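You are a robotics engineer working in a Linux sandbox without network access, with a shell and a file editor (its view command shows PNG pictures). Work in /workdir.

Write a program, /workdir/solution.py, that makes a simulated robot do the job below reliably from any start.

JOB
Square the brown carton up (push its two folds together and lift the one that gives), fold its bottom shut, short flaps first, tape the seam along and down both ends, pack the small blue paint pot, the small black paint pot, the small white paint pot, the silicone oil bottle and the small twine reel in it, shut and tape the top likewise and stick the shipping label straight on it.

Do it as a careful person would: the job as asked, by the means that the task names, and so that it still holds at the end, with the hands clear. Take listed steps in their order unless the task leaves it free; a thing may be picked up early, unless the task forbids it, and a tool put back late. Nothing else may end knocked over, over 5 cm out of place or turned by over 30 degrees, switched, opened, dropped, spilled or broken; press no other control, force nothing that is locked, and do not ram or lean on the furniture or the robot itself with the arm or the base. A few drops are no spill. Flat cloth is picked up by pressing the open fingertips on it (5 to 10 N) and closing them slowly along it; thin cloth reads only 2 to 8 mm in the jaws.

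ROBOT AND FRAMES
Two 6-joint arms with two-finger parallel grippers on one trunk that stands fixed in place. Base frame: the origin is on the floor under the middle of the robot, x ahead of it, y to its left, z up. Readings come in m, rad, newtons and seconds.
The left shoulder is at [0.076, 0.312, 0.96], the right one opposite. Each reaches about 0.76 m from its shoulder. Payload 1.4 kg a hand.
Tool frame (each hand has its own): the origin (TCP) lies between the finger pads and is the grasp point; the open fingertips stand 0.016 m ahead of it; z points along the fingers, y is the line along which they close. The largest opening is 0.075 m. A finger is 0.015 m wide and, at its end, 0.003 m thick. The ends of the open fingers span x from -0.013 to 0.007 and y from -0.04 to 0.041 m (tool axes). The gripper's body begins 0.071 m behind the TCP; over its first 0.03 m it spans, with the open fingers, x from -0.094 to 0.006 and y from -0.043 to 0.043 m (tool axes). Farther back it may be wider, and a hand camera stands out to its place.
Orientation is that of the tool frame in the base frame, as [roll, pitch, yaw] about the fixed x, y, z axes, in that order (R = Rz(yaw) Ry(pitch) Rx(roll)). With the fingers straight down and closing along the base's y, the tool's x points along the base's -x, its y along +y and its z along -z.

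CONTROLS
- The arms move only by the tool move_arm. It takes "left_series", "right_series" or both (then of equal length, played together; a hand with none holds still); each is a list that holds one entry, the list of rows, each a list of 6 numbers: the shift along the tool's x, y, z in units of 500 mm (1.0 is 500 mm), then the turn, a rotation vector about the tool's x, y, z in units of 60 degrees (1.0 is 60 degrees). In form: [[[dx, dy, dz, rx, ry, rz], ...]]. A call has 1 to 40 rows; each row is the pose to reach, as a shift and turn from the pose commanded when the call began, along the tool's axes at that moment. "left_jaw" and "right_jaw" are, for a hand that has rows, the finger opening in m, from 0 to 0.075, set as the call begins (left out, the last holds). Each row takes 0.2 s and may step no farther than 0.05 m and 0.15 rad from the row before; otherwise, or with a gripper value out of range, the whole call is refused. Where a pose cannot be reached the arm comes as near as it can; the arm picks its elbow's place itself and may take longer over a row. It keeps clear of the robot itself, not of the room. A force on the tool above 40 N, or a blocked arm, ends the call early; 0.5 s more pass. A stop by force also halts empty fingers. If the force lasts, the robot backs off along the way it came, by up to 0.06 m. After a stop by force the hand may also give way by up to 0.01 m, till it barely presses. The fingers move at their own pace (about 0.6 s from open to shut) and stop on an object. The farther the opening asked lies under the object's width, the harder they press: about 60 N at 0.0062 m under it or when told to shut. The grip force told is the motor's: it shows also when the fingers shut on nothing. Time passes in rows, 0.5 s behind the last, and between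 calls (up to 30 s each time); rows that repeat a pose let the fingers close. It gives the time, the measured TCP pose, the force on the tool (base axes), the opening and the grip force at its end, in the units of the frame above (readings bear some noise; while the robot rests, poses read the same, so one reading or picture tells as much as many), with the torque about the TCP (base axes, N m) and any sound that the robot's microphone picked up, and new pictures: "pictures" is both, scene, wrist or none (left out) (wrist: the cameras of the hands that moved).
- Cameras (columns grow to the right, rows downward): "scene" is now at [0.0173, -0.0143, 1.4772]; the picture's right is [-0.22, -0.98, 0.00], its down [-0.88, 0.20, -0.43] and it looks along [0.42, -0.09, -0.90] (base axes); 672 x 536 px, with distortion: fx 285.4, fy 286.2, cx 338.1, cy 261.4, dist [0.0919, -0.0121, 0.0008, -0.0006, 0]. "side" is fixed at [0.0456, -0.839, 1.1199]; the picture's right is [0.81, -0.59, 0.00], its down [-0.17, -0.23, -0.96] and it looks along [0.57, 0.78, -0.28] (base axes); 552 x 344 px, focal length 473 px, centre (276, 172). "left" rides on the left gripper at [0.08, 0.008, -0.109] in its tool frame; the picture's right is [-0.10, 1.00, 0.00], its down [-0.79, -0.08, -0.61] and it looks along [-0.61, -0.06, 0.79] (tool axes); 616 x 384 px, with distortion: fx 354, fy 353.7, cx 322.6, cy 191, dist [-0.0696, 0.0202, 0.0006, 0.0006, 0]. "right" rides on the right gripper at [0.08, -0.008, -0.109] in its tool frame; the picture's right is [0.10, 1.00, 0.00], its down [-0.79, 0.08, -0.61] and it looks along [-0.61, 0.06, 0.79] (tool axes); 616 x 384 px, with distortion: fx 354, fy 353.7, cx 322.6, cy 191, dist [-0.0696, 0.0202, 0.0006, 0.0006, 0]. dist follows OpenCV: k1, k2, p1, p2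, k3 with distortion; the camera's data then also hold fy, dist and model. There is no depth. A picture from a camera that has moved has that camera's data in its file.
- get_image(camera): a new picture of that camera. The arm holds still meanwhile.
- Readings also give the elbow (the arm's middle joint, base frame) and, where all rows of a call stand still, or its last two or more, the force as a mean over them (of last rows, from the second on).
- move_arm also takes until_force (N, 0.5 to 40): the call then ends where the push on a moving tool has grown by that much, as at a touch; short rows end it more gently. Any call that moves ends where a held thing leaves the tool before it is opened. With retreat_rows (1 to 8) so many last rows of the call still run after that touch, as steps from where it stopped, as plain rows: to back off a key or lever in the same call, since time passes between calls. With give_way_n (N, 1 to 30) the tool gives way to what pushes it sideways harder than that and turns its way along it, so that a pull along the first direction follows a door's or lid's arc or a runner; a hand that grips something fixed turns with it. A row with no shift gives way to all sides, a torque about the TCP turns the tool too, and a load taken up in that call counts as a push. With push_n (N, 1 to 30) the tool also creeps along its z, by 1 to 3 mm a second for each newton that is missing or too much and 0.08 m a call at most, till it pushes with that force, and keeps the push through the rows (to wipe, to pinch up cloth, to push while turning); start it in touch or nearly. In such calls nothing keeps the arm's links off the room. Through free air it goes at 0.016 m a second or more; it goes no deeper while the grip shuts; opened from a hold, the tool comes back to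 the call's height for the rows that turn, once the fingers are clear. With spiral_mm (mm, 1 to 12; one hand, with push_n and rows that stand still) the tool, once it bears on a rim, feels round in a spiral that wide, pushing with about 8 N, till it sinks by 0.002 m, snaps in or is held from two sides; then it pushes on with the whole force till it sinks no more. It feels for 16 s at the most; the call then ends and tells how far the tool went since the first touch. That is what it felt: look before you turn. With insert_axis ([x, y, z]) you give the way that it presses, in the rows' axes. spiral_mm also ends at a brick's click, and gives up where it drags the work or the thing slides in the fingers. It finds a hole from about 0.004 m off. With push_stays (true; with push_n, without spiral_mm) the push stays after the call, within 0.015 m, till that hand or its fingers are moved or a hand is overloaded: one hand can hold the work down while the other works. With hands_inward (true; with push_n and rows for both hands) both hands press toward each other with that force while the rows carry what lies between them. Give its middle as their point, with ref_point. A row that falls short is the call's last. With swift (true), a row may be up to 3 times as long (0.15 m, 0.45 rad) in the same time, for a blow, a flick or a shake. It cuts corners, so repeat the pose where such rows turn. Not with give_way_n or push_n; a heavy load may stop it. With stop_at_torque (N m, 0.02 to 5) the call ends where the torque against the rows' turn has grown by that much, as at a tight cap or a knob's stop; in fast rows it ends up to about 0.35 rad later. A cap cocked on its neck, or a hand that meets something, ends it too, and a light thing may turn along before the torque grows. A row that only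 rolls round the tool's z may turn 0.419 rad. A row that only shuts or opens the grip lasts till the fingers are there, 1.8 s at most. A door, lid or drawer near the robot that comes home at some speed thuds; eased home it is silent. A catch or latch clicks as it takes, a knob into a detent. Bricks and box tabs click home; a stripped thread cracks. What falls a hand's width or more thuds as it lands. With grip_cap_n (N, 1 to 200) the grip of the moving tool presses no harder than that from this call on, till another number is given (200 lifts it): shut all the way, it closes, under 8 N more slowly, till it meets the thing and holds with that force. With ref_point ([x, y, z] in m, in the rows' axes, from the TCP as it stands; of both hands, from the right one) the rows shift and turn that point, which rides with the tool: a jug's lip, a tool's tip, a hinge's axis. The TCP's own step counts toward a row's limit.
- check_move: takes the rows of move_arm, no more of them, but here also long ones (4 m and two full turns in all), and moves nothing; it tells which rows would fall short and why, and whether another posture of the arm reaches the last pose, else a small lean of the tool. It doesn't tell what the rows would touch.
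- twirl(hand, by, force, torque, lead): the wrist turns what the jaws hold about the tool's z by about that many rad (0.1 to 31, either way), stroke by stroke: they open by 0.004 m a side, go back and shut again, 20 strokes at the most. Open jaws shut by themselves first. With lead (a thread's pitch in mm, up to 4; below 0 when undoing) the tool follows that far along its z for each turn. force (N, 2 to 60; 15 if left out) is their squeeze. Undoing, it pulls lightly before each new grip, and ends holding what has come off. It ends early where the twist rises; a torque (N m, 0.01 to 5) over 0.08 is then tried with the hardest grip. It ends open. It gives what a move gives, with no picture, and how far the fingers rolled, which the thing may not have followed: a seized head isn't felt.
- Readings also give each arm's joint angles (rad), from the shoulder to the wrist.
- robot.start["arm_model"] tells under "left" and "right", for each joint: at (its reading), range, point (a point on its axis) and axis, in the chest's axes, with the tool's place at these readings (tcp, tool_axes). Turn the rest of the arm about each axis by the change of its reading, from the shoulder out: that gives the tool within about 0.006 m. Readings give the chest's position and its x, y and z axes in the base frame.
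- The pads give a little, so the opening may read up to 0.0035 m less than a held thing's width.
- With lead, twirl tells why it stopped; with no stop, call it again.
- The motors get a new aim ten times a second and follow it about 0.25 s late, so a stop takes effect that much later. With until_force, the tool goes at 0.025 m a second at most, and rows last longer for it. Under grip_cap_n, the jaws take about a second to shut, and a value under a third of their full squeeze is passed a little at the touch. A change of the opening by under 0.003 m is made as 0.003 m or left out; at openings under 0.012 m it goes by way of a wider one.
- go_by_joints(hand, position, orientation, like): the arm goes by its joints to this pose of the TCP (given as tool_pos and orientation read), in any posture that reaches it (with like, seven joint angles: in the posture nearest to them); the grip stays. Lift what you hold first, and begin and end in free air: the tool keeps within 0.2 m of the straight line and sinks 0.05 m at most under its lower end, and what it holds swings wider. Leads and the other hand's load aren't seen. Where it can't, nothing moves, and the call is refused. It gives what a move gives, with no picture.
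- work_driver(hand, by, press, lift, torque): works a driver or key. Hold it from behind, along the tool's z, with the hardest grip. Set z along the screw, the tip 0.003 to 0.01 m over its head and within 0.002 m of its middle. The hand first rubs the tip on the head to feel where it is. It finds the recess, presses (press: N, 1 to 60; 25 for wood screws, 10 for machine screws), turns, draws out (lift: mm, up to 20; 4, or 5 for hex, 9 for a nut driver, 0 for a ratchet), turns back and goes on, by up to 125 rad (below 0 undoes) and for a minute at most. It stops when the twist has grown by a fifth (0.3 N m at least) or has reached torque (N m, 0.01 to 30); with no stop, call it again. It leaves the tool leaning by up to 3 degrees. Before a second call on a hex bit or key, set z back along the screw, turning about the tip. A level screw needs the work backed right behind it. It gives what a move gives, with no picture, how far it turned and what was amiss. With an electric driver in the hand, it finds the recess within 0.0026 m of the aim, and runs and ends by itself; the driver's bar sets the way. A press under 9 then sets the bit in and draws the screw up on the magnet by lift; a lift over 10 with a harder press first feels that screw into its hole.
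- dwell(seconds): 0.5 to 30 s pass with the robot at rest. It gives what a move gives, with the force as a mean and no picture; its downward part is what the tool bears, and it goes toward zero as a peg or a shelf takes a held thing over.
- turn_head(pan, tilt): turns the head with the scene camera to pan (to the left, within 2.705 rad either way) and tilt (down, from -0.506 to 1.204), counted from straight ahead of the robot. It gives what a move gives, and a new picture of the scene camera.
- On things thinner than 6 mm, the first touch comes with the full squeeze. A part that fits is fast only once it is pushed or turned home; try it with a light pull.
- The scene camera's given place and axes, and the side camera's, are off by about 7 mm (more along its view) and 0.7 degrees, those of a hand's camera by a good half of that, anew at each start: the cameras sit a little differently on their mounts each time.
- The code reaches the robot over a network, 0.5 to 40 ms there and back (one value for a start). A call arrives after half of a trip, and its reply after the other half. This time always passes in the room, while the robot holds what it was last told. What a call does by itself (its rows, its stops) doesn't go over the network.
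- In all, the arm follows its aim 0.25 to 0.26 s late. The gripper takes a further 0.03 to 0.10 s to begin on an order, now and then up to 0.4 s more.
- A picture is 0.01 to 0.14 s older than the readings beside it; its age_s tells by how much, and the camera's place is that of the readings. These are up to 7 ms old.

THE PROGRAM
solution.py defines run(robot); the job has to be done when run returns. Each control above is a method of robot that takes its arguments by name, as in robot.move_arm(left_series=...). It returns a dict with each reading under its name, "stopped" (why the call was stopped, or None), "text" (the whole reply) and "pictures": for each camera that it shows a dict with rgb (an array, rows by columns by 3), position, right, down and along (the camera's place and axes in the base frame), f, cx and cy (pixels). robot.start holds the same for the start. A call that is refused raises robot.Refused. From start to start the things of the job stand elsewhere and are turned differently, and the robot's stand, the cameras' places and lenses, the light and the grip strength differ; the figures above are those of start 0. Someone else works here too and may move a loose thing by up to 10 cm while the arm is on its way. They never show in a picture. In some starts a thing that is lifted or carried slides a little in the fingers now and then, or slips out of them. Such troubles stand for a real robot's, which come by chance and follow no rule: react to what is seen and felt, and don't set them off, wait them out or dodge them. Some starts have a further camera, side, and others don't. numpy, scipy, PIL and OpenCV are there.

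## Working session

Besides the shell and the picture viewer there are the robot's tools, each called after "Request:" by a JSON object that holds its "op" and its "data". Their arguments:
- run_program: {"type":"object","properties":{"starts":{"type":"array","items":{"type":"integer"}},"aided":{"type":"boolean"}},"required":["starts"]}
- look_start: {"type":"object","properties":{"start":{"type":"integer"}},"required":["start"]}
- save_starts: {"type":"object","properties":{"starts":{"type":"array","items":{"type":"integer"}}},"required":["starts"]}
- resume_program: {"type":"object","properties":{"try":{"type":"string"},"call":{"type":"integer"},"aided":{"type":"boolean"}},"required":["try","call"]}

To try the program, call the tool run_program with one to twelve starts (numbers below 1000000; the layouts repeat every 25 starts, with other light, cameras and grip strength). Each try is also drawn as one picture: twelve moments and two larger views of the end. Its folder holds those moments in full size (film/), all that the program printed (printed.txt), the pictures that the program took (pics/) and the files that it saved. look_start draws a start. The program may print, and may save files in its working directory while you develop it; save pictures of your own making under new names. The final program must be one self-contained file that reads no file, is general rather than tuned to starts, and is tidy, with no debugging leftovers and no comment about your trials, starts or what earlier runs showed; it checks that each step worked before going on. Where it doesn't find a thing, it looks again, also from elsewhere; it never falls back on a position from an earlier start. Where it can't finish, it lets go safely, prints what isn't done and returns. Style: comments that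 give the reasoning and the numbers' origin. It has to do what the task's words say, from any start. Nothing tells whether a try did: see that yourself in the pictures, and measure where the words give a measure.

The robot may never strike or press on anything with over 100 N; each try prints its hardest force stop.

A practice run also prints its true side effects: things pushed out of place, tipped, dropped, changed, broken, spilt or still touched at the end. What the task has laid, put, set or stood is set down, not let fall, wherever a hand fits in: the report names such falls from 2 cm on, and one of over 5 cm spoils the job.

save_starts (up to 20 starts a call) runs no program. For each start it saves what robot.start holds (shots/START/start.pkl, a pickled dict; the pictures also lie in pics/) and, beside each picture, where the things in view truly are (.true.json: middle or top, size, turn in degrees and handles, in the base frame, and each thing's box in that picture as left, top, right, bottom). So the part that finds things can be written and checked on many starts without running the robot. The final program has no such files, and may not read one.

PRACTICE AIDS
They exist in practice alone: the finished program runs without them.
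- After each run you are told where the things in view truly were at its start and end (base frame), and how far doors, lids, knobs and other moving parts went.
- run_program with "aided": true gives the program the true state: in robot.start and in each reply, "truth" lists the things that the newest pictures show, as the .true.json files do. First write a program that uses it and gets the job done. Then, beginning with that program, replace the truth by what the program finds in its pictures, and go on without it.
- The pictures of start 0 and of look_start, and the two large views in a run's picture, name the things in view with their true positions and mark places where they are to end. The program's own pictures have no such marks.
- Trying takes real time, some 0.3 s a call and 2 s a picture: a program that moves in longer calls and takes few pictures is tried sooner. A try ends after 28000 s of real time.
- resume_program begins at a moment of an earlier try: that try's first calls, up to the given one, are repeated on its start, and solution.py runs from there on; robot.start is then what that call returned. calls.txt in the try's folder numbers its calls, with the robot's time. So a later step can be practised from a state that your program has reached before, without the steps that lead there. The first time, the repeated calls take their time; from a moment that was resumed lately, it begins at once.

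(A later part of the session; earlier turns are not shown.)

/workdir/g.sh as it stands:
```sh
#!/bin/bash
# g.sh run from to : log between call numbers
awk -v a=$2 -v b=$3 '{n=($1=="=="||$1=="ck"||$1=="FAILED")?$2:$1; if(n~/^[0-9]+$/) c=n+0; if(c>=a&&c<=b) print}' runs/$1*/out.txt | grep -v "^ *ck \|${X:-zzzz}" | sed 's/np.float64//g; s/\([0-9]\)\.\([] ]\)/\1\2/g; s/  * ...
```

```bash
cd /workdir; W=150 ./g.sh 103 56 175 | sed 's/lb=9. *//; s/rb=9. *//' | grep -v "e \[.*lw=2$"
```

```text
== 56 t122 (0s) square the carton up
 57 C [0.45 -0.209] 26 [2] 1.00 0.94 0.6 e [-13 -16] -1 
 58 C [0.45 -0.21] 26 [2] 1.00 0.94 0.6 e [-13 -17] -1 
 67 C [0.501 -0.224] 4 [2] 0.99 0.94 0.7 e [-13 -17] -2 
 68 C [0.501 -0.224] 4 [2] 0.99 0.94 0.7 e [-13 -17] -2 
 76 F4 a0 l [-6 107 -0] o0 F[-2 5 2] r [1 -274 5] o8 F[1 -11 2] lw=2 c[0.513 -0.208 0.742] t0
 78 F12 a0 l [-6 112 -3] o0 F[-3 14 3] r [1 -275 2] o7 F[-0 -12 0] lw=2 c[0.513 -0.208 0.742] t0
 80 F12 a12 l [-6 112 -3] o0 F[-1 14 3] r [6 -270 38] o8 F[1 -15 2] lw=15 c[0.514 -0.207 0.742] t0
 82 F6 a20 l [-5 110 -1] o0 F[-2 7 4] r [3 -262 56] o8 F[2 -9 1] lw=21 c[0.514 -0.206 0.742] t0
 84 F3 a40 l [-4 109 1] o0 F[-1 4 3] r [7 -232 103] o8 F[2 -7 0] lw=42 c[0.515 -0.206 0.742] t0
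 86 F1 a65 l [-5 108 0] o0 F[-1 3 3] r [11 -176 144] o8 F[2 -4 2] lw=68 c[0.516 -0.207 0.742] t0
 88 F1 a90 l [-5 108 1] o0 F[-3 6 7] r [26 -134 156] o8 F[2 -6 4] lb=14 lw=84 c[0.523 -0.206 0.742] t0
 90 F1 a105 l [-5 108 1] o0 F[-3 3 4] r [34 -92 150] o8 F[2 -3 3] bb=-3 lb=14 lw=109 c[0.543 -0.225 0.743] t1
 98 top l [-5 108 1] o0 F[-2 3 4] r [-22 15 129] o0 F[1 0 1] bb=-1 lb=4 lw=50 c[0.532 -0.222 0.742] t0
 102 over r [-26 77 81] o0 F[-0 -1 1] bb=-1 lb=4 lw=50 c[0.532 -0.222 0.742] t0
 105 UNSURE carton [0.507 -0.226] 2 [77] 0.25 0.64 2.7 e [-25 -4] -12 
 105 UNSURE carton [0.503 -0.244] 14 [79] 0.35 0.67 2.6 e [-29 -22] 0 
 106 UNSURE carton [0.506 -0.244] 13 [81] 0.37 0.66 2.6 e [-26 -22] -1 
 108 UNSURE carton [0.532 -0.283] 14 [81] 0.46 0.68 3.8 e [0 -61] 0 
 110 UNSURE carton [0.518 -0.239] 13 [77] 0.46 0.67 1.1 e [-14 -17] -1 
Could not square the carton up: the carton is not to be seen.
FAILED 110 ['square_up:1663', 'locate_lying:1228', 'track:1209', 'find:1198']
GAVE UP
```

```bash
cd /workdir && wc -l src/*.py && cat src/p5_job.py | sed -n 1,330p
```

```text
   109 src/dev.py
   536 src/p1_arm.py
   235 src/p2_picture.py
   271 src/p3_things.py
   387 src/p4_bench.py
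   921 src/p5_job.py
  2459 total
from p4_bench import *  #dev

# ---------------------------------------------------------------------------------------------
# The job's steps
# ---------------------------------------------------------------------------------------------

TRIES = 4
FLAT_FOLDS = HALF_LENGTH, -HALF_LENGTH - 2 * HALF_WIDTH  # y of the flat carton's two folds

ITEM_JAW, ITEM_GRIP = 0.07, 20  # that force carries the items and dents none
# The right hand packs with its camera to the right and raised. In the carton's right half that
# stays above the right flap. For each item: x, y in the carton and the hand's lean from the wall.
PACKING_AIM = aim(0, 9, 180)
SLOTS = (0.044, -0.076, 14), (-0.044, -0.076, -14), (0.044, -0.01, 14), (0, -0.043, 0), (-0.044, -0.01, -14)
LABEL_ASIDE = -0.022  # on the near half of the top, as the card on the bench shows it


class Roller:
    """Guides the gun's roller in the plane of the seam: y along it, z up from the upper creases.

    Tape sticks only under 3 N or more, and at 8 N the held carton slides. The force readings are too
    rough for that, so the joints' springs are set for the force, with their friction allowed for.
    """
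    TOP = CARD + ROLLER_RADIUS

    def __init__(self, arm, carton, grip):
        self.arm, self.carton, self.grip, self.part = arm, carton, grip, app(inv(grip), ROLLER)
        self.last, self.friction, self.steering = arm.angles, np.zeros(6), np.zeros(3)

    @staticmethod
    def pose(carton, y, z, lean=0.0):
        """The gun nose down with its roller at y, z."""
        return touching(carton.point(0, y, z), carton.pose[:3, :3] @ Rx(-lean) @ axes([-1, 0, 0], -UP), ROLLER)

    @property
    def place(self):
        return app(inv(self.carton.pose), app(self.arm.pose, self.part)) - UP * self.carton.rim

    def move(self, y, z, push=ZERO):
        """One step toward y, z: with this push along it, and steered by the last miss across it."""
        arm, normal = self.arm, push / max(np.linalg.norm(push), 1e-9)
        # The gun leans more as it goes, as the wrist needs.
        pose = self.pose(self.carton, y, z, np.interp(y, [-0.11, -0.05, 0.04], [0, 2, 15])) @ self.grip
        angles = arm.solve(pose)[0]
        self.friction += (abs(angles - self.last) / 0.008).clip(0, 1) * (np.sign(angles - self.last) * FRICTION
                                                                         - self.friction)
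        self.last = angles
        self.steering -= 0.4 * normal * (normal @ self.steering)
        force = self.carton.pose[:3, :3] @ (push + self.steering)
        before = arm.rig.heard.count('rip')  #dev
        arm.rig.play({arm: [arm.target(pose, force, self.part, self.friction / SERVO)]}, 0.008)
        miss = self.place - [0, y, z]
        print(f'({normal[1] + normal[2]:.0f}', *(self.place * 1000).round().astype(int), end='r' * (arm.rig.heard.count('rip') - before) + ') ') if VERBOSE else 0  #dev
        if np.abs(miss).max() > 0.045:
            raise Trouble('the roller has lost the carton')
        self.steering = (self.steering - 80 * (miss - normal * (normal @ miss))).clip(-3, 3)

    def climb(self, z):
        """Set the tape on the right wall at z and roll up it on to the top. Returns y at the wall."""
        push = np.array([0, 6.0, 0])
        for share in (0.5, 1, 1):
            self.move(self.place[1], z, share * push)
        wall = self.place[1]
        if abs(wall + HALF_LENGTH + ROLLER_RADIUS) > 0.025:
            raise Trouble('the roller does not meet the wall')
        while self.place[2] < -0.012 and z < 0.01:
            z += 0.01 if z < -0.025 else 0.005
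            self.move(wall, z, push)
            wall += (self.place[1] - wall).clip(-0.004, 0.004) / 2
        # Pushed over the edge it would spring ahead by 10 mm for each newton, so it is lifted round.
        for ahead, z in ((0, z), (0, 0.012), (0.004, self.TOP + 0.01), (0.023, self.TOP + 0.012)):
            self.move(wall + ahead, z)
        for _ in range(4):
            # It bears safely once its axle is 10 mm in from the edge.
            if self.place[1] < wall + ROLLER_RADIUS + 0.01:
                self.move(wall + 0.028, self.TOP + 0.012)
        for push in (3, 6):
            self.move(max(self.place[1], wall + 0.026), self.TOP, -push * UP)
        return wall

    def run(self, end):
        start = self.place[1]
        for y in np.linspace(start, end, 2 + int(abs(end - start) / 0.014))[1:]:
            if self.place[2] < 0:
                raise Trouble('the roller has run off the top')
            self.move(y, self.place[2], -6 * UP)


class Job(Workplace):
    def __init__(self, robot):
        super().__init__(robot)
        self.flat_goal = self.home = self.in_hand = self.taken_at = None
        self.turning = False  # while the carton is being turned over

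    # ----- Squaring up -----

    def lean_at_fold(self, arm, flat):
        """How a hand best leans (heading, tilt, roll) with its fingertips at its fold, and the merit.

        The hands lean outward by about 45 degrees, so that the walls can rise between them, and
        they should face the folds as squarely as their reach allows.
        """
        if arm is self.left:
            y, best = FLAT_FOLDS[0] + 0.011, (-75, 42)
            leans = itertools.product((-90, -75, -60, -45), (30, 36, 42, 48, 54), (-90, 90))
        else:
            y, best = FLAT_FOLDS[1] - 0.017, (62, 45)
            leans = itertools.product((35, 44, 53, 62, 75), (38, 45), (90, -90))
        return arm.choose(leans, lambda lean: [touching(app(flat, [0, y, z]), flat[:3, :3] @ aim(*lean))
                                               for z in (0, 0.04)], self.clutter('carton'),
                          cost=lambda lean: abs(lean[0] - best[0]) / 600 + abs(lean[1] - best[1]) / 300)

    def make_room(self):
        """Lay the gun out of the way, and choose where the carton is squared and where it stands."""
        self.park()
        self.gun_rest = self.rest_for_gun()
        self.move_gun(self.gun_rest)

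        def merit(flat):
            # Standing the carton up is easiest from x = 0.49, y = -0.18.
            return (sum(self.lean_at_fold(arm, flat)[1] for arm in self.rig.arms)
                    - 0.2 * abs(flat[1, 3] + 0.18) - 0.8 * abs(flat[0, 3] - 0.49) - abs(yaw_of(flat)) / 600)

        self.flat_goal = max((on_table(x, y, yaw) for x in (0.43, 0.46, 0.49) if x > self.edge + 0.08
                              for y in np.arange(-0.36, -0.17, 0.015) for yaw in (-20, -10, 0, 10)), key=merit)
        # Both hands reach all of the carton at y = -0.225. To turn it needs a circle of 0.132 m,
        # and the items' mat goes up to 0.055 m beyond them.
        self.home = on_table(max(0.46, self.edge + 0.1),
                             min(-0.225, *(pose[1, 3] - 0.19 for pose in self.items.values())), 4)
        while self.feeder_box().distance(self.home[:3, 3] + [0.02, 0, 0.03]) < 0.15:
            self.home[1, 3] -= 0.005
        if VERBOSE: print('  rest', self.gun_rest[:2, 3].round(2), round(yaw_of(self.gun_rest)), 'flat', self.flat_goal[:2, 3], round(yaw_of(self.flat_goal)), *[(self.lean_at_fold(a, self.flat_goal)[0], np.round(a.chosen, 3)) for a in self.rig.arms], 'home', self.home[:2, 3].round(3))  #dev

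    def move_gun(self, place):
        self.take_gun(self.plain_grip(self.gun, place))
        self.put_gun(place)
        self.park(self.right)
        self.gun = self.track('tape gun', gun, self.gun, range(-30, 31, 10)).pose
        if apart(self.gun, place) > 0.025 or abs(wrapped(yaw_of(self.gun) - yaw_of(place))) > 8:
            raise Trouble('the gun does not lie where it was put')

    def put_gun_back(self):
        self.move_gun(self.gun_home)

    def slide_flat(self):
        """Slide the flat carton to its place under the open fingertips, which hold better than the bench."""
        arm, goal = self.right, self.flat_goal

        def fingers(flat, z):
            return touching(app(flat, [0, -0.08, z]), flat[:3, :3] @ aim(0, 15))

        for _ in range(4):
            self.locate_lying()
            if apart(self.lying, goal) < 0.015 and abs(yaw_of(inv(goal) @ self.lying)) < 7:
                return
            self.approach(self.locate_lying,
                          lambda: arm.travel(fingers(self.lying, 0.05), self.clutter(), jaw=0.075))
            start = self.lying
            arm.lead([fingers(start, 0.025)])
            arm.go(fingers(start, 0.007), push=-8 * UP, step=0.01)
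            # The bench's friction takes about half of the push, and the carton turns less than the hand.
            push = 4 * unit(goal[:3, 3] - start[:3, 3]) - 8 * UP
            end = fingers(goal, 0.007) @ frame(R=Rz(np.clip(yaw_of(inv(goal) @ start), -10, 10)))
            arm.go(blend(fingers(start, 0.007), end, 0.5), end, push=push, step=0.012)
            arm.lead([end], 4, push, step=0.012)
            arm.go(moved(arm.pose, UP * 0.06), step=0.015)
            self.lying = goal
            self.park(arm)
        if apart(self.locate_lying(), goal) > 0.03 or abs(yaw_of(inv(goal) @ self.lying)) > 15:
            raise Trouble('the flat carton does not slide to its place')

    def push_folds(self):
        """Press the two folds together and lift the right one, which gives."""
        left, right = self.rig.arms
        stop, (heading, tilt, roll) = (self.lean_at_fold(arm, self.lying)[0] for arm in self.rig.arms)

        def at_left(out, z):
            return touching(app(self.lying, [0, FLAT_FOLDS[0] + out, z]), self.lying[:3, :3] @ aim(*stop))

        def at_right(out, z, tilt=tilt):
            return touching(app(self.lying, [0, FLAT_FOLDS[1] - out, z]),
                            self.lying[:3, :3] @ aim(heading, tilt, roll))

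        def under_wall(angle, along, tilt):
            """The right fingertips that far along the right wall when it has risen by angle."""
            _, y, z = Rx(-angle) @ [0, -along, 0]
            return at_right(-2 * HALF_WIDTH - y, z + 0.004, tilt)

        def hover():
            left.travel(at_left(0.011, 0.045), self.clutter(), 0, 0.015)
            # The gap between the right fingertips takes the fold's edge.
            right.travel(at_right(0.017, 0.045), self.clutter(), 0.008, 0.015)

        self.approach(self.locate_lying, hover)
        self.rig.lead([(at_left(0.011, z), at_right(0.017, z)) for z in (0.025, 0.008, -0.002)])
        inward = self.lying[:3, 1]
        # The squeeze gives the friction that lifts the fold; as the wall rises it is eased off.
        way = ((4, 0, 0.15, tilt), (12, 0, 0.15, tilt), (12, 12, 0.15, tilt), (6, 20, 0.15, tilt),
               (3, 40, 0.147, tilt), (1, 65, 0.14, 40), (1, 90, 0.13, 35), (1, 105, 0.12, 35))
        for squeeze, *place in way[0 if self.square < 18 else 3:]:
            lift = inward * squeeze + UP * (1 if place[0] else -2)
            self.rig.play({left: [left.target(at_left(-0.001, 0.004), -inward * squeeze - 3 * UP)],
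                           right: [right.target(under_wall(*place), lift)]}, 0.012)
            trace(f'F{squeeze} a{place[0]}', self.lying)  #dev
        right.go(*[under_wall(angle, 0.13, 35) for angle in (90, 70, 55)], step=0.015)
        right.go(moved(right.pose, UP * 0.1))

        def on_top(angle, z=0.0):
            place = Rx(-angle) @ [0, -2 * HALF_WIDTH, 0] + [0, -0.03, CARD + z]
            return touching(app(self.lying, place), self.lying[:3, :3] @ aim(0, 15))

        # The creases spring back by 45 degrees, so they are opened that much too far. There the
        # left hand is in the way; a press from above keeps the carton from sliding without it.
        right.travel(on_top(72, 0.04), [], 0)
        right.lead([on_top(72, 0.015)])
        right.go(on_top(72), push=-5 * UP, step=0.01)
        right.go(on_top(90), on_top(105), push=3 * inward - 6 * UP, step=0.012)
        right.go(on_top(105), push=inward - 9 * UP, step=0.012)
        trace('top', self.lying)  #dev
        left.go(at_left(0.02, 0.05), at_left(0.06, 0.17), step=0.02)
        self.park(left)
        right.go(on_top(120), on_top(138), push=-9 * UP, step=0.012)
        trace('over', self.lying)  #dev
        right.go(*map(on_top, (130, 115, 100, 90)), on_top(90, 0.05), step=0.015)

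    def square_up(self):
        if self.carton is not None or self.square > 68:
            return
        if self.square < 10:
            self.slide_flat()
        self.push_folds()
        self.square = 80.0
        self.park()
        self.locate_lying()
        if self.square < 68:
            raise Trouble('the carton is not square')

    def set_up(self):
        self.square_up()
        if self.carton is None:
            self.stand_up()

    def stand_up(self):
        """Pinch the upper one of the near flaps and tip the lying carton over its far edge."""
        arm, hold = self.right, FLAP - 0.022  # from the flap's crease to the pinch
        taped = self.far_flaps.any()
        beyond = CARD if taped else FLAP

        def pinch(edge, angle, tilt, raised=0.0):
            """For the carton tipped by angle, with the flap raised about its crease."""
            crease = edge @ frame(R=Ry(angle)) @ frame([-WALL - beyond, 0, 2 * HALF_WIDTH + 0.002], Ry(raised))
            return frame(app(crease, [-hold, 0, 0]), edge[:3, :3] @ aim(0, tilt, 90))

        def far_edge():
            return self.lying @ frame([WALL / 2 + beyond, -2 * HALF_WIDTH * np.cos(np.radians(self.square)), 0])

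        def way_in(tilt):
            # The lower finger comes down behind the flap's edge and then slips under it.
            pose, back = pinch(far_edge(), 0, tilt), self.lying[:3, :3] @ [-0.04, 0, 0]
            return [moved(pose, back + UP * 0.05), moved(pose, back), pose]

        tilt = arm.choose((70, 62, 54, 46), way_in, opening=0.06, cost=lambda tilt: -tilt / 400)[0]
        if VERBOSE: print('   tilt', tilt, np.round(arm.chosen, 3))  #dev
        self.approach(self.locate_lying, lambda: arm.travel(way_in(tilt)[0], self.clutter(), 0.06, 0.015))
        start, goal = far_edge(), self.home @ frame([-HALF_WIDTH, 0, 0])
        goal[0, 3] = max(goal[0, 3], self.edge + 0.07)
        arm.lead(way_in(tilt), 4)
        # The flap has to line up with the fingers as they shut, or they press the carton flat.
        arm.go(pinch(start, 0, tilt, 78 - tilt), jaw=0.02, step=0.01)
        if not 0.001 < arm.grip(0, FULL_GRIP) < 0.006:
            raise Trouble('the fingers missed the flap')
        # The far edge trails behind up to the angle at which the carton balances on it: 59 degrees,
        # or 38 with that end shut. Listed are the share of the pull, that angle and the hand's tilt.
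        for pulled, angle, tilt in ((0.05, 18, min(tilt + 4, 68)),
                                    *(((1, 24, 54), (1, 36, 44)) if taped else ((0.6, 36, 42), (1, 45, 24)))):
            arm.go(pinch(blend(start, goal, pulled), angle, tilt, 12 if taped else 15))
            trace(f'tip {angle}', goal)  #dev
        # Between loose fingers the edge bears on the bench again, and they steer the carton over it.
        arm.grip(0.02)
        arm.go(*[pinch(goal, angle, min(tilt, max(84 - angle, 24))) for angle in (48, 60, 75, 92)], step=0.02)
        trace('up', goal)  #dev
        arm.grip(0.06)
        arm.go(moved(arm.pose, UP * 0.06), step=0.02)
        trace('out', goal)  #dev
        self.carton = Standing(goal @ frame([HALF_WIDTH, 0, 0]), UPRIGHT if taped else BOTTOM_UP, self.square)
        self.park()
        self.locate_carton()

    # ----- The flaps -----

    def hover_over(self, arm, pose_of, jaw=0.0):
        """Bring a hand over a pose on the carton."""
        self.approach(self.locate_carton, lambda: arm.travel(moved(pose_of(), UP * 0.035), self.clutter(), jaw, 0.015))

    def pinch_flap(self, side):
        """Pinch an upright flap with slanting fingers, which bends it in by 45 degrees.

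        A mere push would slide the carton. Returns the hand's pose for any angle of the flap.
        """
        arm, carton = self.right, self.carton

        def pinching(way, angle, hand=None):
            slant, roll, place = way
            return frame(app(carton.flap(side, angle), [0, place, FLAP - 0.015]),
                         carton.flap(side, hand or angle)[:3, :3] @ Rx(slant) @ aim(0, 0, roll))

        def poses(way):
            astride = pinching(way, carton.flaps[side] + 14, 45)
            return [moved(astride, UP * 0.07), astride, pinching(way, 45), pinching(way, 75 if side == FAR else 45)]

        # The far flap is taken from the right, clear of the near flap and of the left hand.
        ways = (itertools.product((35, 40, 45, 50), [90], [-0.08]) if side == FAR else
                itertools.product(range(-40, 41, 10), (-90, 90), np.arange(-3, 4) * 0.01))
        plates = carton.plates(carton.pose, carton.square, *carton.flaps)
        way = arm.choose(ways, poses, [] if side == FAR else plates[:3 * side + 1] + plates[3 * side + 2:], 0.06,
                         cost=lambda way: -way[0] / 1000 if side == FAR else abs(way[0]) / 1000 + abs(way[2]) / 2)[0]
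        if VERBOSE: print('   way', side, way, np.round(arm.chosen, 3))  #dev
        self.approach(self.locate_carton, lambda: arm.travel(poses(way)[0], self.clutter(), 0.07, 0.015))
        over, astride, bent, _ = poses(way)
        arm.lead([blend(over, astride, 0.6), astride], 4)
        for share, jaw in ((0.4, 0.04), (0.8, 0.02), (1, 0.004)):
            arm.lead([blend(astride, bent, share)], 4, jaw=jaw)
        trace(f'bent {arm.squeeze}', carton.pose)  #dev
        carton.flaps[side] = 45
        return lambda angle, hand=None: pinching(way, angle, hand)

    def release_flap(self, side, pinching, rest):
        """Let a pinched flap spring back to its rest, and draw the fingers off it without a touch."""
        arm, loose = self.right, pinching(rest, 45)
        arm.go(pinching(45), step=0.012)
```

```bash
cd /workdir && sed -n 330,921p src/p5_job.py | head -330
```

```text
        arm.go(pinching(45), step=0.012)
        arm.grip(0.03)
        arm.go(loose, jaw=0.03 + (45 - min(rest, 45)) * 0.0017, step=0.01)
        out = moved(loose, 0.05 * self.carton.flap(side, 40)[:3, 2])
        arm.go(out, moved(out, UP * 0.05), step=0.02)
        trace('left', self.carton.pose)  #dev
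        self.carton.flaps[side] = rest

    def start_flap(self, side):
        """Bend a short flap in so far that it can be pressed down from above."""
        if self.carton.flaps[side] < 12:
            self.release_flap(side, self.pinch_flap(side), STARTED)
            # On its way in between the long flaps it has pulled the carton halfway square.
            self.carton.square = (self.carton.square + 90) / 2

    def crease_flap(self, side):
        """Fold a short flap on down into the carton, so far that it springs back only to shut."""
        arm, carton, k = self.right, self.carton, 1 if side == LEFT else -1

        def shape(angle):
            # On its way down between the long walls the flap pulls the carton square.
            return Standing(carton.pose, carton.rim, np.interp(angle, [10, 110], [carton.square, 88]))

        def pressing(angle):
            lean = np.interp(angle, [56, 110], [35, 0])
            R = shape(angle).flap(side)[:3, :3] @ Rz(-90 * k) @ Rx(lean * k) @ aim(0, 10)
            return shape(angle).folding(side, angle, R, 0.033 * k, edges=OPEN_EDGE * [1, k, 1])

        self.start_flap(side)
        angles = carton.way_down(side, 56)
        self.hover_over(arm, lambda: pressing(angles[0]), 0.075)
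        arm.lead([moved(pressing(angles[0]), UP * 0.012), *map(pressing, angles)], 9)
        trace('56', carton.pose)  #dev
        arm.lead([pressing(angle) for angle in range(64, 129, 8)], 12)
        trace('128', carton.pose)  #dev
        # The other finger comes down outside the wall. 11 mm between them make 170 degrees.
        astride = touching(app(shape(128).flap(side), [-0.008, 0.033 * k, -0.036]), pressing(128)[:3, :3])
        for share in (0.25, 0.5, 0.75, 1):
            arm.lead([blend(pressing(128), astride, share)], 12, jaw=0.075 - 0.05 * share)
        arm.grip(0.011)
        caught = arm.squeeze > 0.7  # the crease pushes back with 2 N
        trace(f'pinched {arm.squeeze}', carton.pose)  #dev
        arm.grip(0.04)
        arm.go(moved(arm.pose, UP * 0.02), jaw=0.06, step=0.01)
        arm.go(moved(arm.pose, UP * 0.12), step=0.02)
        trace('out', carton.pose)  #dev
        if not caught:
            raise Trouble('the flap has slipped past the fingers')
        carton.flaps[side], carton.square = 95, 88

    def fold(self, arm, side, poses_of):
        """Push a flap down through poses that lie 8 degrees apart, and hold it there."""
        carton, poses = self.carton, poses_of()
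        arm.lead([moved(poses[0], UP * 0.012), *poses[:-7]], 10)
        trace('half', carton.pose)  #dev
        # Up to here the push is mostly sideways, and the carton may have slid by 15 mm.
        carton.flaps[side] = max(carton.flaps[side], 30)
        self.locate_carton(True, free=[])
        arm.lead(poses_of()[-7:], 12)
        trace('down', carton.pose)  #dev
        if app(arm.pose, TIP)[2] > carton.point(0, 0, 0.024)[2]:
            raise Trouble('a flap does not go down')
        carton.flaps[side] = 90

    def hold_right_flap(self):
        """Over the packed things the right flap cannot be creased, so the right hand holds it shut."""
        carton = self.carton

        def poses():
            # At the end the hand swings round to the right, out of the near flap's way.
            first, last = frame(R=carton.aim(-40, 17, -120)), frame(R=carton.aim(35, 18, -55))
            return ([carton.folding(RIGHT, angle, first[:3, :3], 0.035) for angle in carton.way_down(RIGHT, 88)]
                    + [touching(app(carton.flap(RIGHT, angle), [0, 0.035, 0.056]), blend(first, last, share)[:3, :3])
                       for angle, share in ((92, 0.5), (96, 1))])

        self.start_flap(RIGHT)
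        self.hover_over(self.right, lambda: poses()[0])
        self.fold(self.right, RIGHT, poses)

    def fold_near_flap(self):
        """The left hand folds it, while the right one holds the right flap shut or the far one still."""
        left, right, carton = self.left, self.right, self.carton

        def poses():
            return [carton.folding(NEAR, angle, carton.aim(-80, 52, -90), -0.045)
                    for angle in (*carton.way_down(NEAR, 88), 92, 92)]

        holding, pinching = carton.rim == UPRIGHT and carton.flaps[NEAR] < 25, None
        if holding:
            carton.flaps[RIGHT] = min(carton.flaps[RIGHT], SPRUNG)
            self.hold_right_flap()
        elif carton.flaps[FAR] < FOLDED:
            pinching = self.pinch_flap(FAR)
        self.locate_carton(True, free=[left])
        way = poses()
        left.travel(moved(way[0], UP * 0.035), self.clutter(), 0, 0.015)
        self.fold(left, NEAR, poses)
        left.go(way[-6], moved(way[-9], UP * 0.06), step=0.02)
        carton.flaps[NEAR] = SPRUNG
        self.park(left)
        if pinching:
            self.locate_carton(True, free=[left])
            self.fold_far_flap(pinching)
        elif holding:
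            right.go(moved(right.pose, [0, -0.02, 0.12]))

    def fold_far_flap(self, pinching=None):
        pinching = pinching or self.pinch_flap(FAR)
        # At 80 degrees the lower finger meets the short flap.
        self.right.lead([pinching(angle) for angle in (56, 68, 80, 80)], 6, step=0.012)
        trace('far', self.carton.pose)  #dev
        self.right.go(pinching(62), step=0.012)
        self.release_flap(FAR, pinching, SPRUNG - 6)

    def fold_flaps(self):
        """Fold those flaps that stand open, the short ones first."""
        carton = self.carton
        steps = [(LEFT, lambda: self.crease_flap(LEFT)), (RIGHT, lambda: self.crease_flap(RIGHT)),
                 (NEAR, self.fold_near_flap), (FAR, self.fold_far_flap)]
        for side, step in steps:
            # Over the packed things the right flap is folded together with the near one.
            if (side in carton.in_view() and carton.flaps[side] < (70 if side % 2 else FOLDED)
                    and (side != RIGHT or carton.rim == BOTTOM_UP)):
                # Till a short flap braces it, the carton shears when it is squeezed.
                self.place_carton(self.home, 0.035 if carton.rim == UPRIGHT or side != LEFT else 0.08)
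                step()
                self.park()
                self.locate_carton()
                if carton.flaps[side] < 30:
                    raise Trouble('a flap still stands open')

    def hold_flaps(self):
        """Each left fingertip takes one long flap down, near the left end, and keeps 10 N on it."""
        arm, carton, reach = self.left, self.carton, 0.054

        def pressing(angle):
            return touching(carton.point(0, 0.075, 0.002 + reach * np.cos(np.radians(angle))), carton.aim(-68, 37), HEEL)

        def opening(angle):
            return min(0.075, 2 * (HALF_WIDTH - reach * np.sin(np.radians(angle))) - 0.003)

        angles = [angle for angle in (45, 55, 65, 75, 85, 91) if angle > carton.flaps[NEAR] - 10]
        self.hover_over(arm, lambda: pressing(angles[0]), opening(angles[0]))
        arm.lead([moved(pressing(angles[0]), UP * 0.015)], part=HEEL)
        for angle in angles:
            arm.lead([pressing(angle)], 14, part=HEEL, jaw=opening(angle))
        # The push to the right stands against the roller's.
        arm.go(arm.pose, push=carton.pose[:3, :3] @ [0, -2.5, -10], part=HEEL, step=0.01)
        trace('held', carton.pose)  #dev
        # The short flaps under them may keep them 10 degrees up, till the roller comes.
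        if app(arm.pose, HEEL)[2] > carton.point(0, 0, 0.027)[2]:
            raise Trouble('the long flaps do not go down')
        carton.flaps = SHUT.copy()
        self.locate_carton(True, free=[self.right])
        if carton.flaps.min() < 70:
            raise Trouble('a flap still stands open')

    # ----- Taping -----

    def tape_half(self):
        """Lay a strip from 56 mm down the right wall, over the edge, to 40 mm past the middle.

        The gun cannot be brought down the left wall, so the carton is turned round for the other half.
        """
        left, right, carton = self.left, self.right, self.carton
        self.fold_flaps()
        self.place_carton(self.home, 0.025)
        self.hold_flaps()
        self.take_gun(WORKING_GRIP, free=[right])
        right.travel(Roller.pose(carton, -0.16, 0.01) @ self.grip, self.clutter())
        trace_gun('there')  #dev
        right.lead([Roller.pose(carton, -0.16, 0.01) @ self.grip] * 2, 12)
        self.see_gun_in_hand()
        right.lead([Roller.pose(carton, -0.135, z) @ self.grip for z in (-0.025, -0.056, -0.056)], 12)
        self.rig.heard, roller = '', Roller(right, carton, self.grip)
        wall = roller.climb(-0.056)
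        trace('corner', carton.pose)  #dev
        roller.run(wall + 0.06)
        # By now the tape holds the flaps, and the gun needs the left hand's place.
        left.go(left.pose, moved(left.pose, carton.pose[:3, :3] @ [0, 0.07, 0.02]), step=0.02)
        self.park(left)
        roller.run(0.04)
        trace('laid', carton.pose)  #dev
        # Lifting the gun draws the tape across the blade.
        right.go(*[Roller.pose(carton, 0.04, z, 15) @ self.grip for z in (0.045, 0.14)], step=0.015)
        if VERBOSE: print('   heard', self.rig.heard.count('rip'), self.rig.heard.count('snap'))  #dev
        trace_gun('cut')  #dev
        self.put_gun(self.gun_rest)
        self.park()
        self.locate_carton()
        self.check_tape()

    def check_tape(self):
        carton, picture = self.carton, self.look_at_end()
        taped = self.tape_on_end(picture)
        # The strip is 48 mm wide: 12 grid places, so 72 of them are 24 mm of its length.
        if (taped[:, 1] > carton.rim - 0.04).sum() < 72:
            raise Trouble('the tape does not run down the end')
        seam = app(carton.pose, cuboid((-0.006, 0.006), np.arange(-0.095, 0.01, 0.005), [carton.rim + CARD]))
        for each in (picture, self.eye.scene()):
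            # Where the tape mirrors a lamp it shows neither its own colour nor the card's.
            covered = each.at(np.maximum(each.layer('tape'), 1 - each.layer('card')), each.project(seam)).mean()
            print('   covered', round(covered, 2))  #dev
            if covered > 0.75:
                return
        raise Trouble('the tape does not cover the seam')

    # ----- Packing -----

    def grasp(self, arm, item, foot, tilts=None):
        """The best tool pose on the top of an item that stands at foot, and its merit."""
        top = foot[:3, 3] + UP * item.grip
        if arm is self.right:
            # A lean across the fingers gains reach; as they shut, the item rocks into line with them.
            options = [(Rz(heading) @ Rx(lean) @ PACKING_AIM, lean / 150)
                       for heading in range(-120, -14, 15) for lean in (0, 5, 10, 15)]
        else:
            options = [(aim(arm.heading(top) + aside, tilt), abs(aside) / 1000 + tilt / 1000)
                       for aside in range(-45, 46, 15) for tilt in tilts or (15, 25, 35)]
        (R, _), merit = arm.choose(options, lambda option: [frame(top + UP * z, option[0]) for z in (0, 0.05)],
                                   self.clutter(item), ITEM_JAW, cost=lambda option: option[1])
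        return frame(top, R), merit

    def take_item(self, arm, item, tilts=None):
        def pose():
            return self.grasp(arm, item, self.items[item], tilts)[0]

        def hover():
            # 20 mm toward the camera's side, so that it sees the whole item.
            arm.travel(moved(pose() @ frame([0.02, 0, 0]), UP * 0.05), self.clutter(), ITEM_JAW, 0.015)

        self.approach(lambda near: self.locate_item(item, near and arm), hover)
        grasp = pose()
        if VERBOSE: print('   grasp', arm.name, np.round(arm.chosen, 3))  #dev
        arm.lead([moved(grasp, UP * z) for z in (0.04, 0.025, 0.01, 0, 0)], 6)
        if arm.grip(0, ITEM_GRIP) > item.held + 0.004:
            # Too deep: the fingertips are on its shoulder.
            arm.grip(0.06)
            arm.lead([moved(grasp, UP * 0.006)] * 2, 6)
            arm.grip(0)
        if abs(arm.opening - item.held) > 0.005:
            raise Trouble(f'the fingers missed the {item.name}')
        trace('grip', self.items[item])  #dev
        # One ball holds all of it that hangs below the fingers; each weighs under 1 N.
        arm.load = Load([*grasp[2, :3] * (0.02 - item.grip), 0.032], 0.6)
        self.in_hand, self.taken_at = item, grasp
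        arm.go(moved(grasp, UP * 0.05), step=0.015)
        self.feel_item(arm)

    def feel_item(self, arm):
        if arm.opening < self.in_hand.held / 2:
            raise Trouble(f'the {self.in_hand.name} has slipped out of the fingers')

    def let_go_item(self, arm, jaw):
        self.feel_item(arm)
        self.in_hand, arm.load = None, Load()
        arm.grip(jaw)

    def set_down(self, arm, pose):
        """Stand the held item on the bench, with the tool at this pose."""
        arm.travel(moved(pose, UP * 0.04), self.clutter(self.in_hand), margin=0.012)
        arm.lead([moved(pose, UP * z) for z in (0.02, 0.006, -0.002)], 5, step=0.012)
        self.let_go_item(arm, ITEM_JAW)
        arm.go(moved(pose, UP * 0.06), step=0.02)

    def relay(self, item):
        """The left hand brings an item to the free place at which the right one takes it best."""
        arm, picture, start = self.left, self.eye.scene(), self.items[item]
        places = [ground(picture, x, y) for x in np.arange(self.edge + 0.04, 0.55, 0.015)
                  for y in np.arange(-0.15, 0.2, 0.015) if np.hypot(x - SHOULDER[0], y + SHOULDER[1]) < 0.56]
        places = [foot for foot, even in places if even > 0.8]
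        if not places:
            raise Trouble('there is no free place between the hands')
        goal = max(places, key=lambda foot: sum(self.grasp(hand, item, foot)[1] for hand in self.rig.arms)
                   - 0.2 * apart(foot, start))
        tilts = max(([15], [25], [35]), key=lambda tilts: sum(self.grasp(arm, item, foot, tilts)[1]
                                                              for foot in (start, goal)))
        if VERBOSE: print('   relay', goal[:3, 3], len(places), tilts, [round(self.grasp(hand, item, goal)[1], 2) for hand in self.rig.arms])  #dev
        self.take_item(arm, item, tilts)
        self.set_down(arm, self.grasp(arm, item, goal, tilts)[0])
        self.items[item] = goal
        self.park(arm)

    def pack(self, item):
        arm, carton = self.right, self.carton
        if item not in self.items:
            return
        self.place_carton(self.home, 0.035)
        picture = self.eye.scene()
        for each in self.items:
            self.locate_item(each, picture=picture)
        if self.grasp(arm, item, self.items[item])[1] < -0.2:
            self.relay(item)
        self.take_item(arm, item)
        x, y, lean = SLOTS[ITEMS.index(item)]

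        def holding(share, z, pitch=0.0):
            """The tool pose with the item's lowest edge z above the floor, that far toward its place."""
            foot = [share * x, np.interp(share, [0, 0.7], [-0.045, y]),
                    2 * CARD + z + item.width / 2 * abs(np.sin(np.radians(share * lean)))]
            return carton.pose @ frame(foot, Rx(pitch) @ Ry(-share * lean) @ Rz(-90)) @ frame(UP * item.grip, PACKING_AIM)

        def way_in():
            # In between the flaps, then aside while still above what is packed. There the hand
            # stands upright for a while, so that the fingers' backs pass the left flap's edge.
            return [holding(0, 0.195), holding(0, 0.14), holding(0.4, 0.1, 9), holding(0.7, 0.075, 9),
                    holding(0.9, 0.04), holding(1, 0.008), holding(1, -0.001)]

        self.approach(lambda near: self.locate_carton(near, [self.left]) if near else carton.pose,
                      lambda: arm.travel(way_in()[0], self.clutter(item), margin=0.015))
        self.feel_item(arm)
        arm.lead(way_in(), 5)
        trace('in', carton.pose)  #dev
        self.feel_item(arm)
        if arm.pose[2, 3] > way_in()[-1][2, 3] + 0.018:
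            raise Trouble(f"the {item.name} does not come down on the carton's floor")
        self.let_go_item(arm, item.held + 0.014)
        del self.items[item]
        arm.go(*way_in()[-3::-1], step=0.02)
        self.park()

    # ----- The label -----

    def take_label(self):
        """Pinch the end that stands out from the feeder, and peel the label off upward."""
        arm = self.left

        def locate(near):
            self.feeder = self.track('label', feeder, self.feeder, range(-30, 31, 15)).pose
            return self.feeder
```

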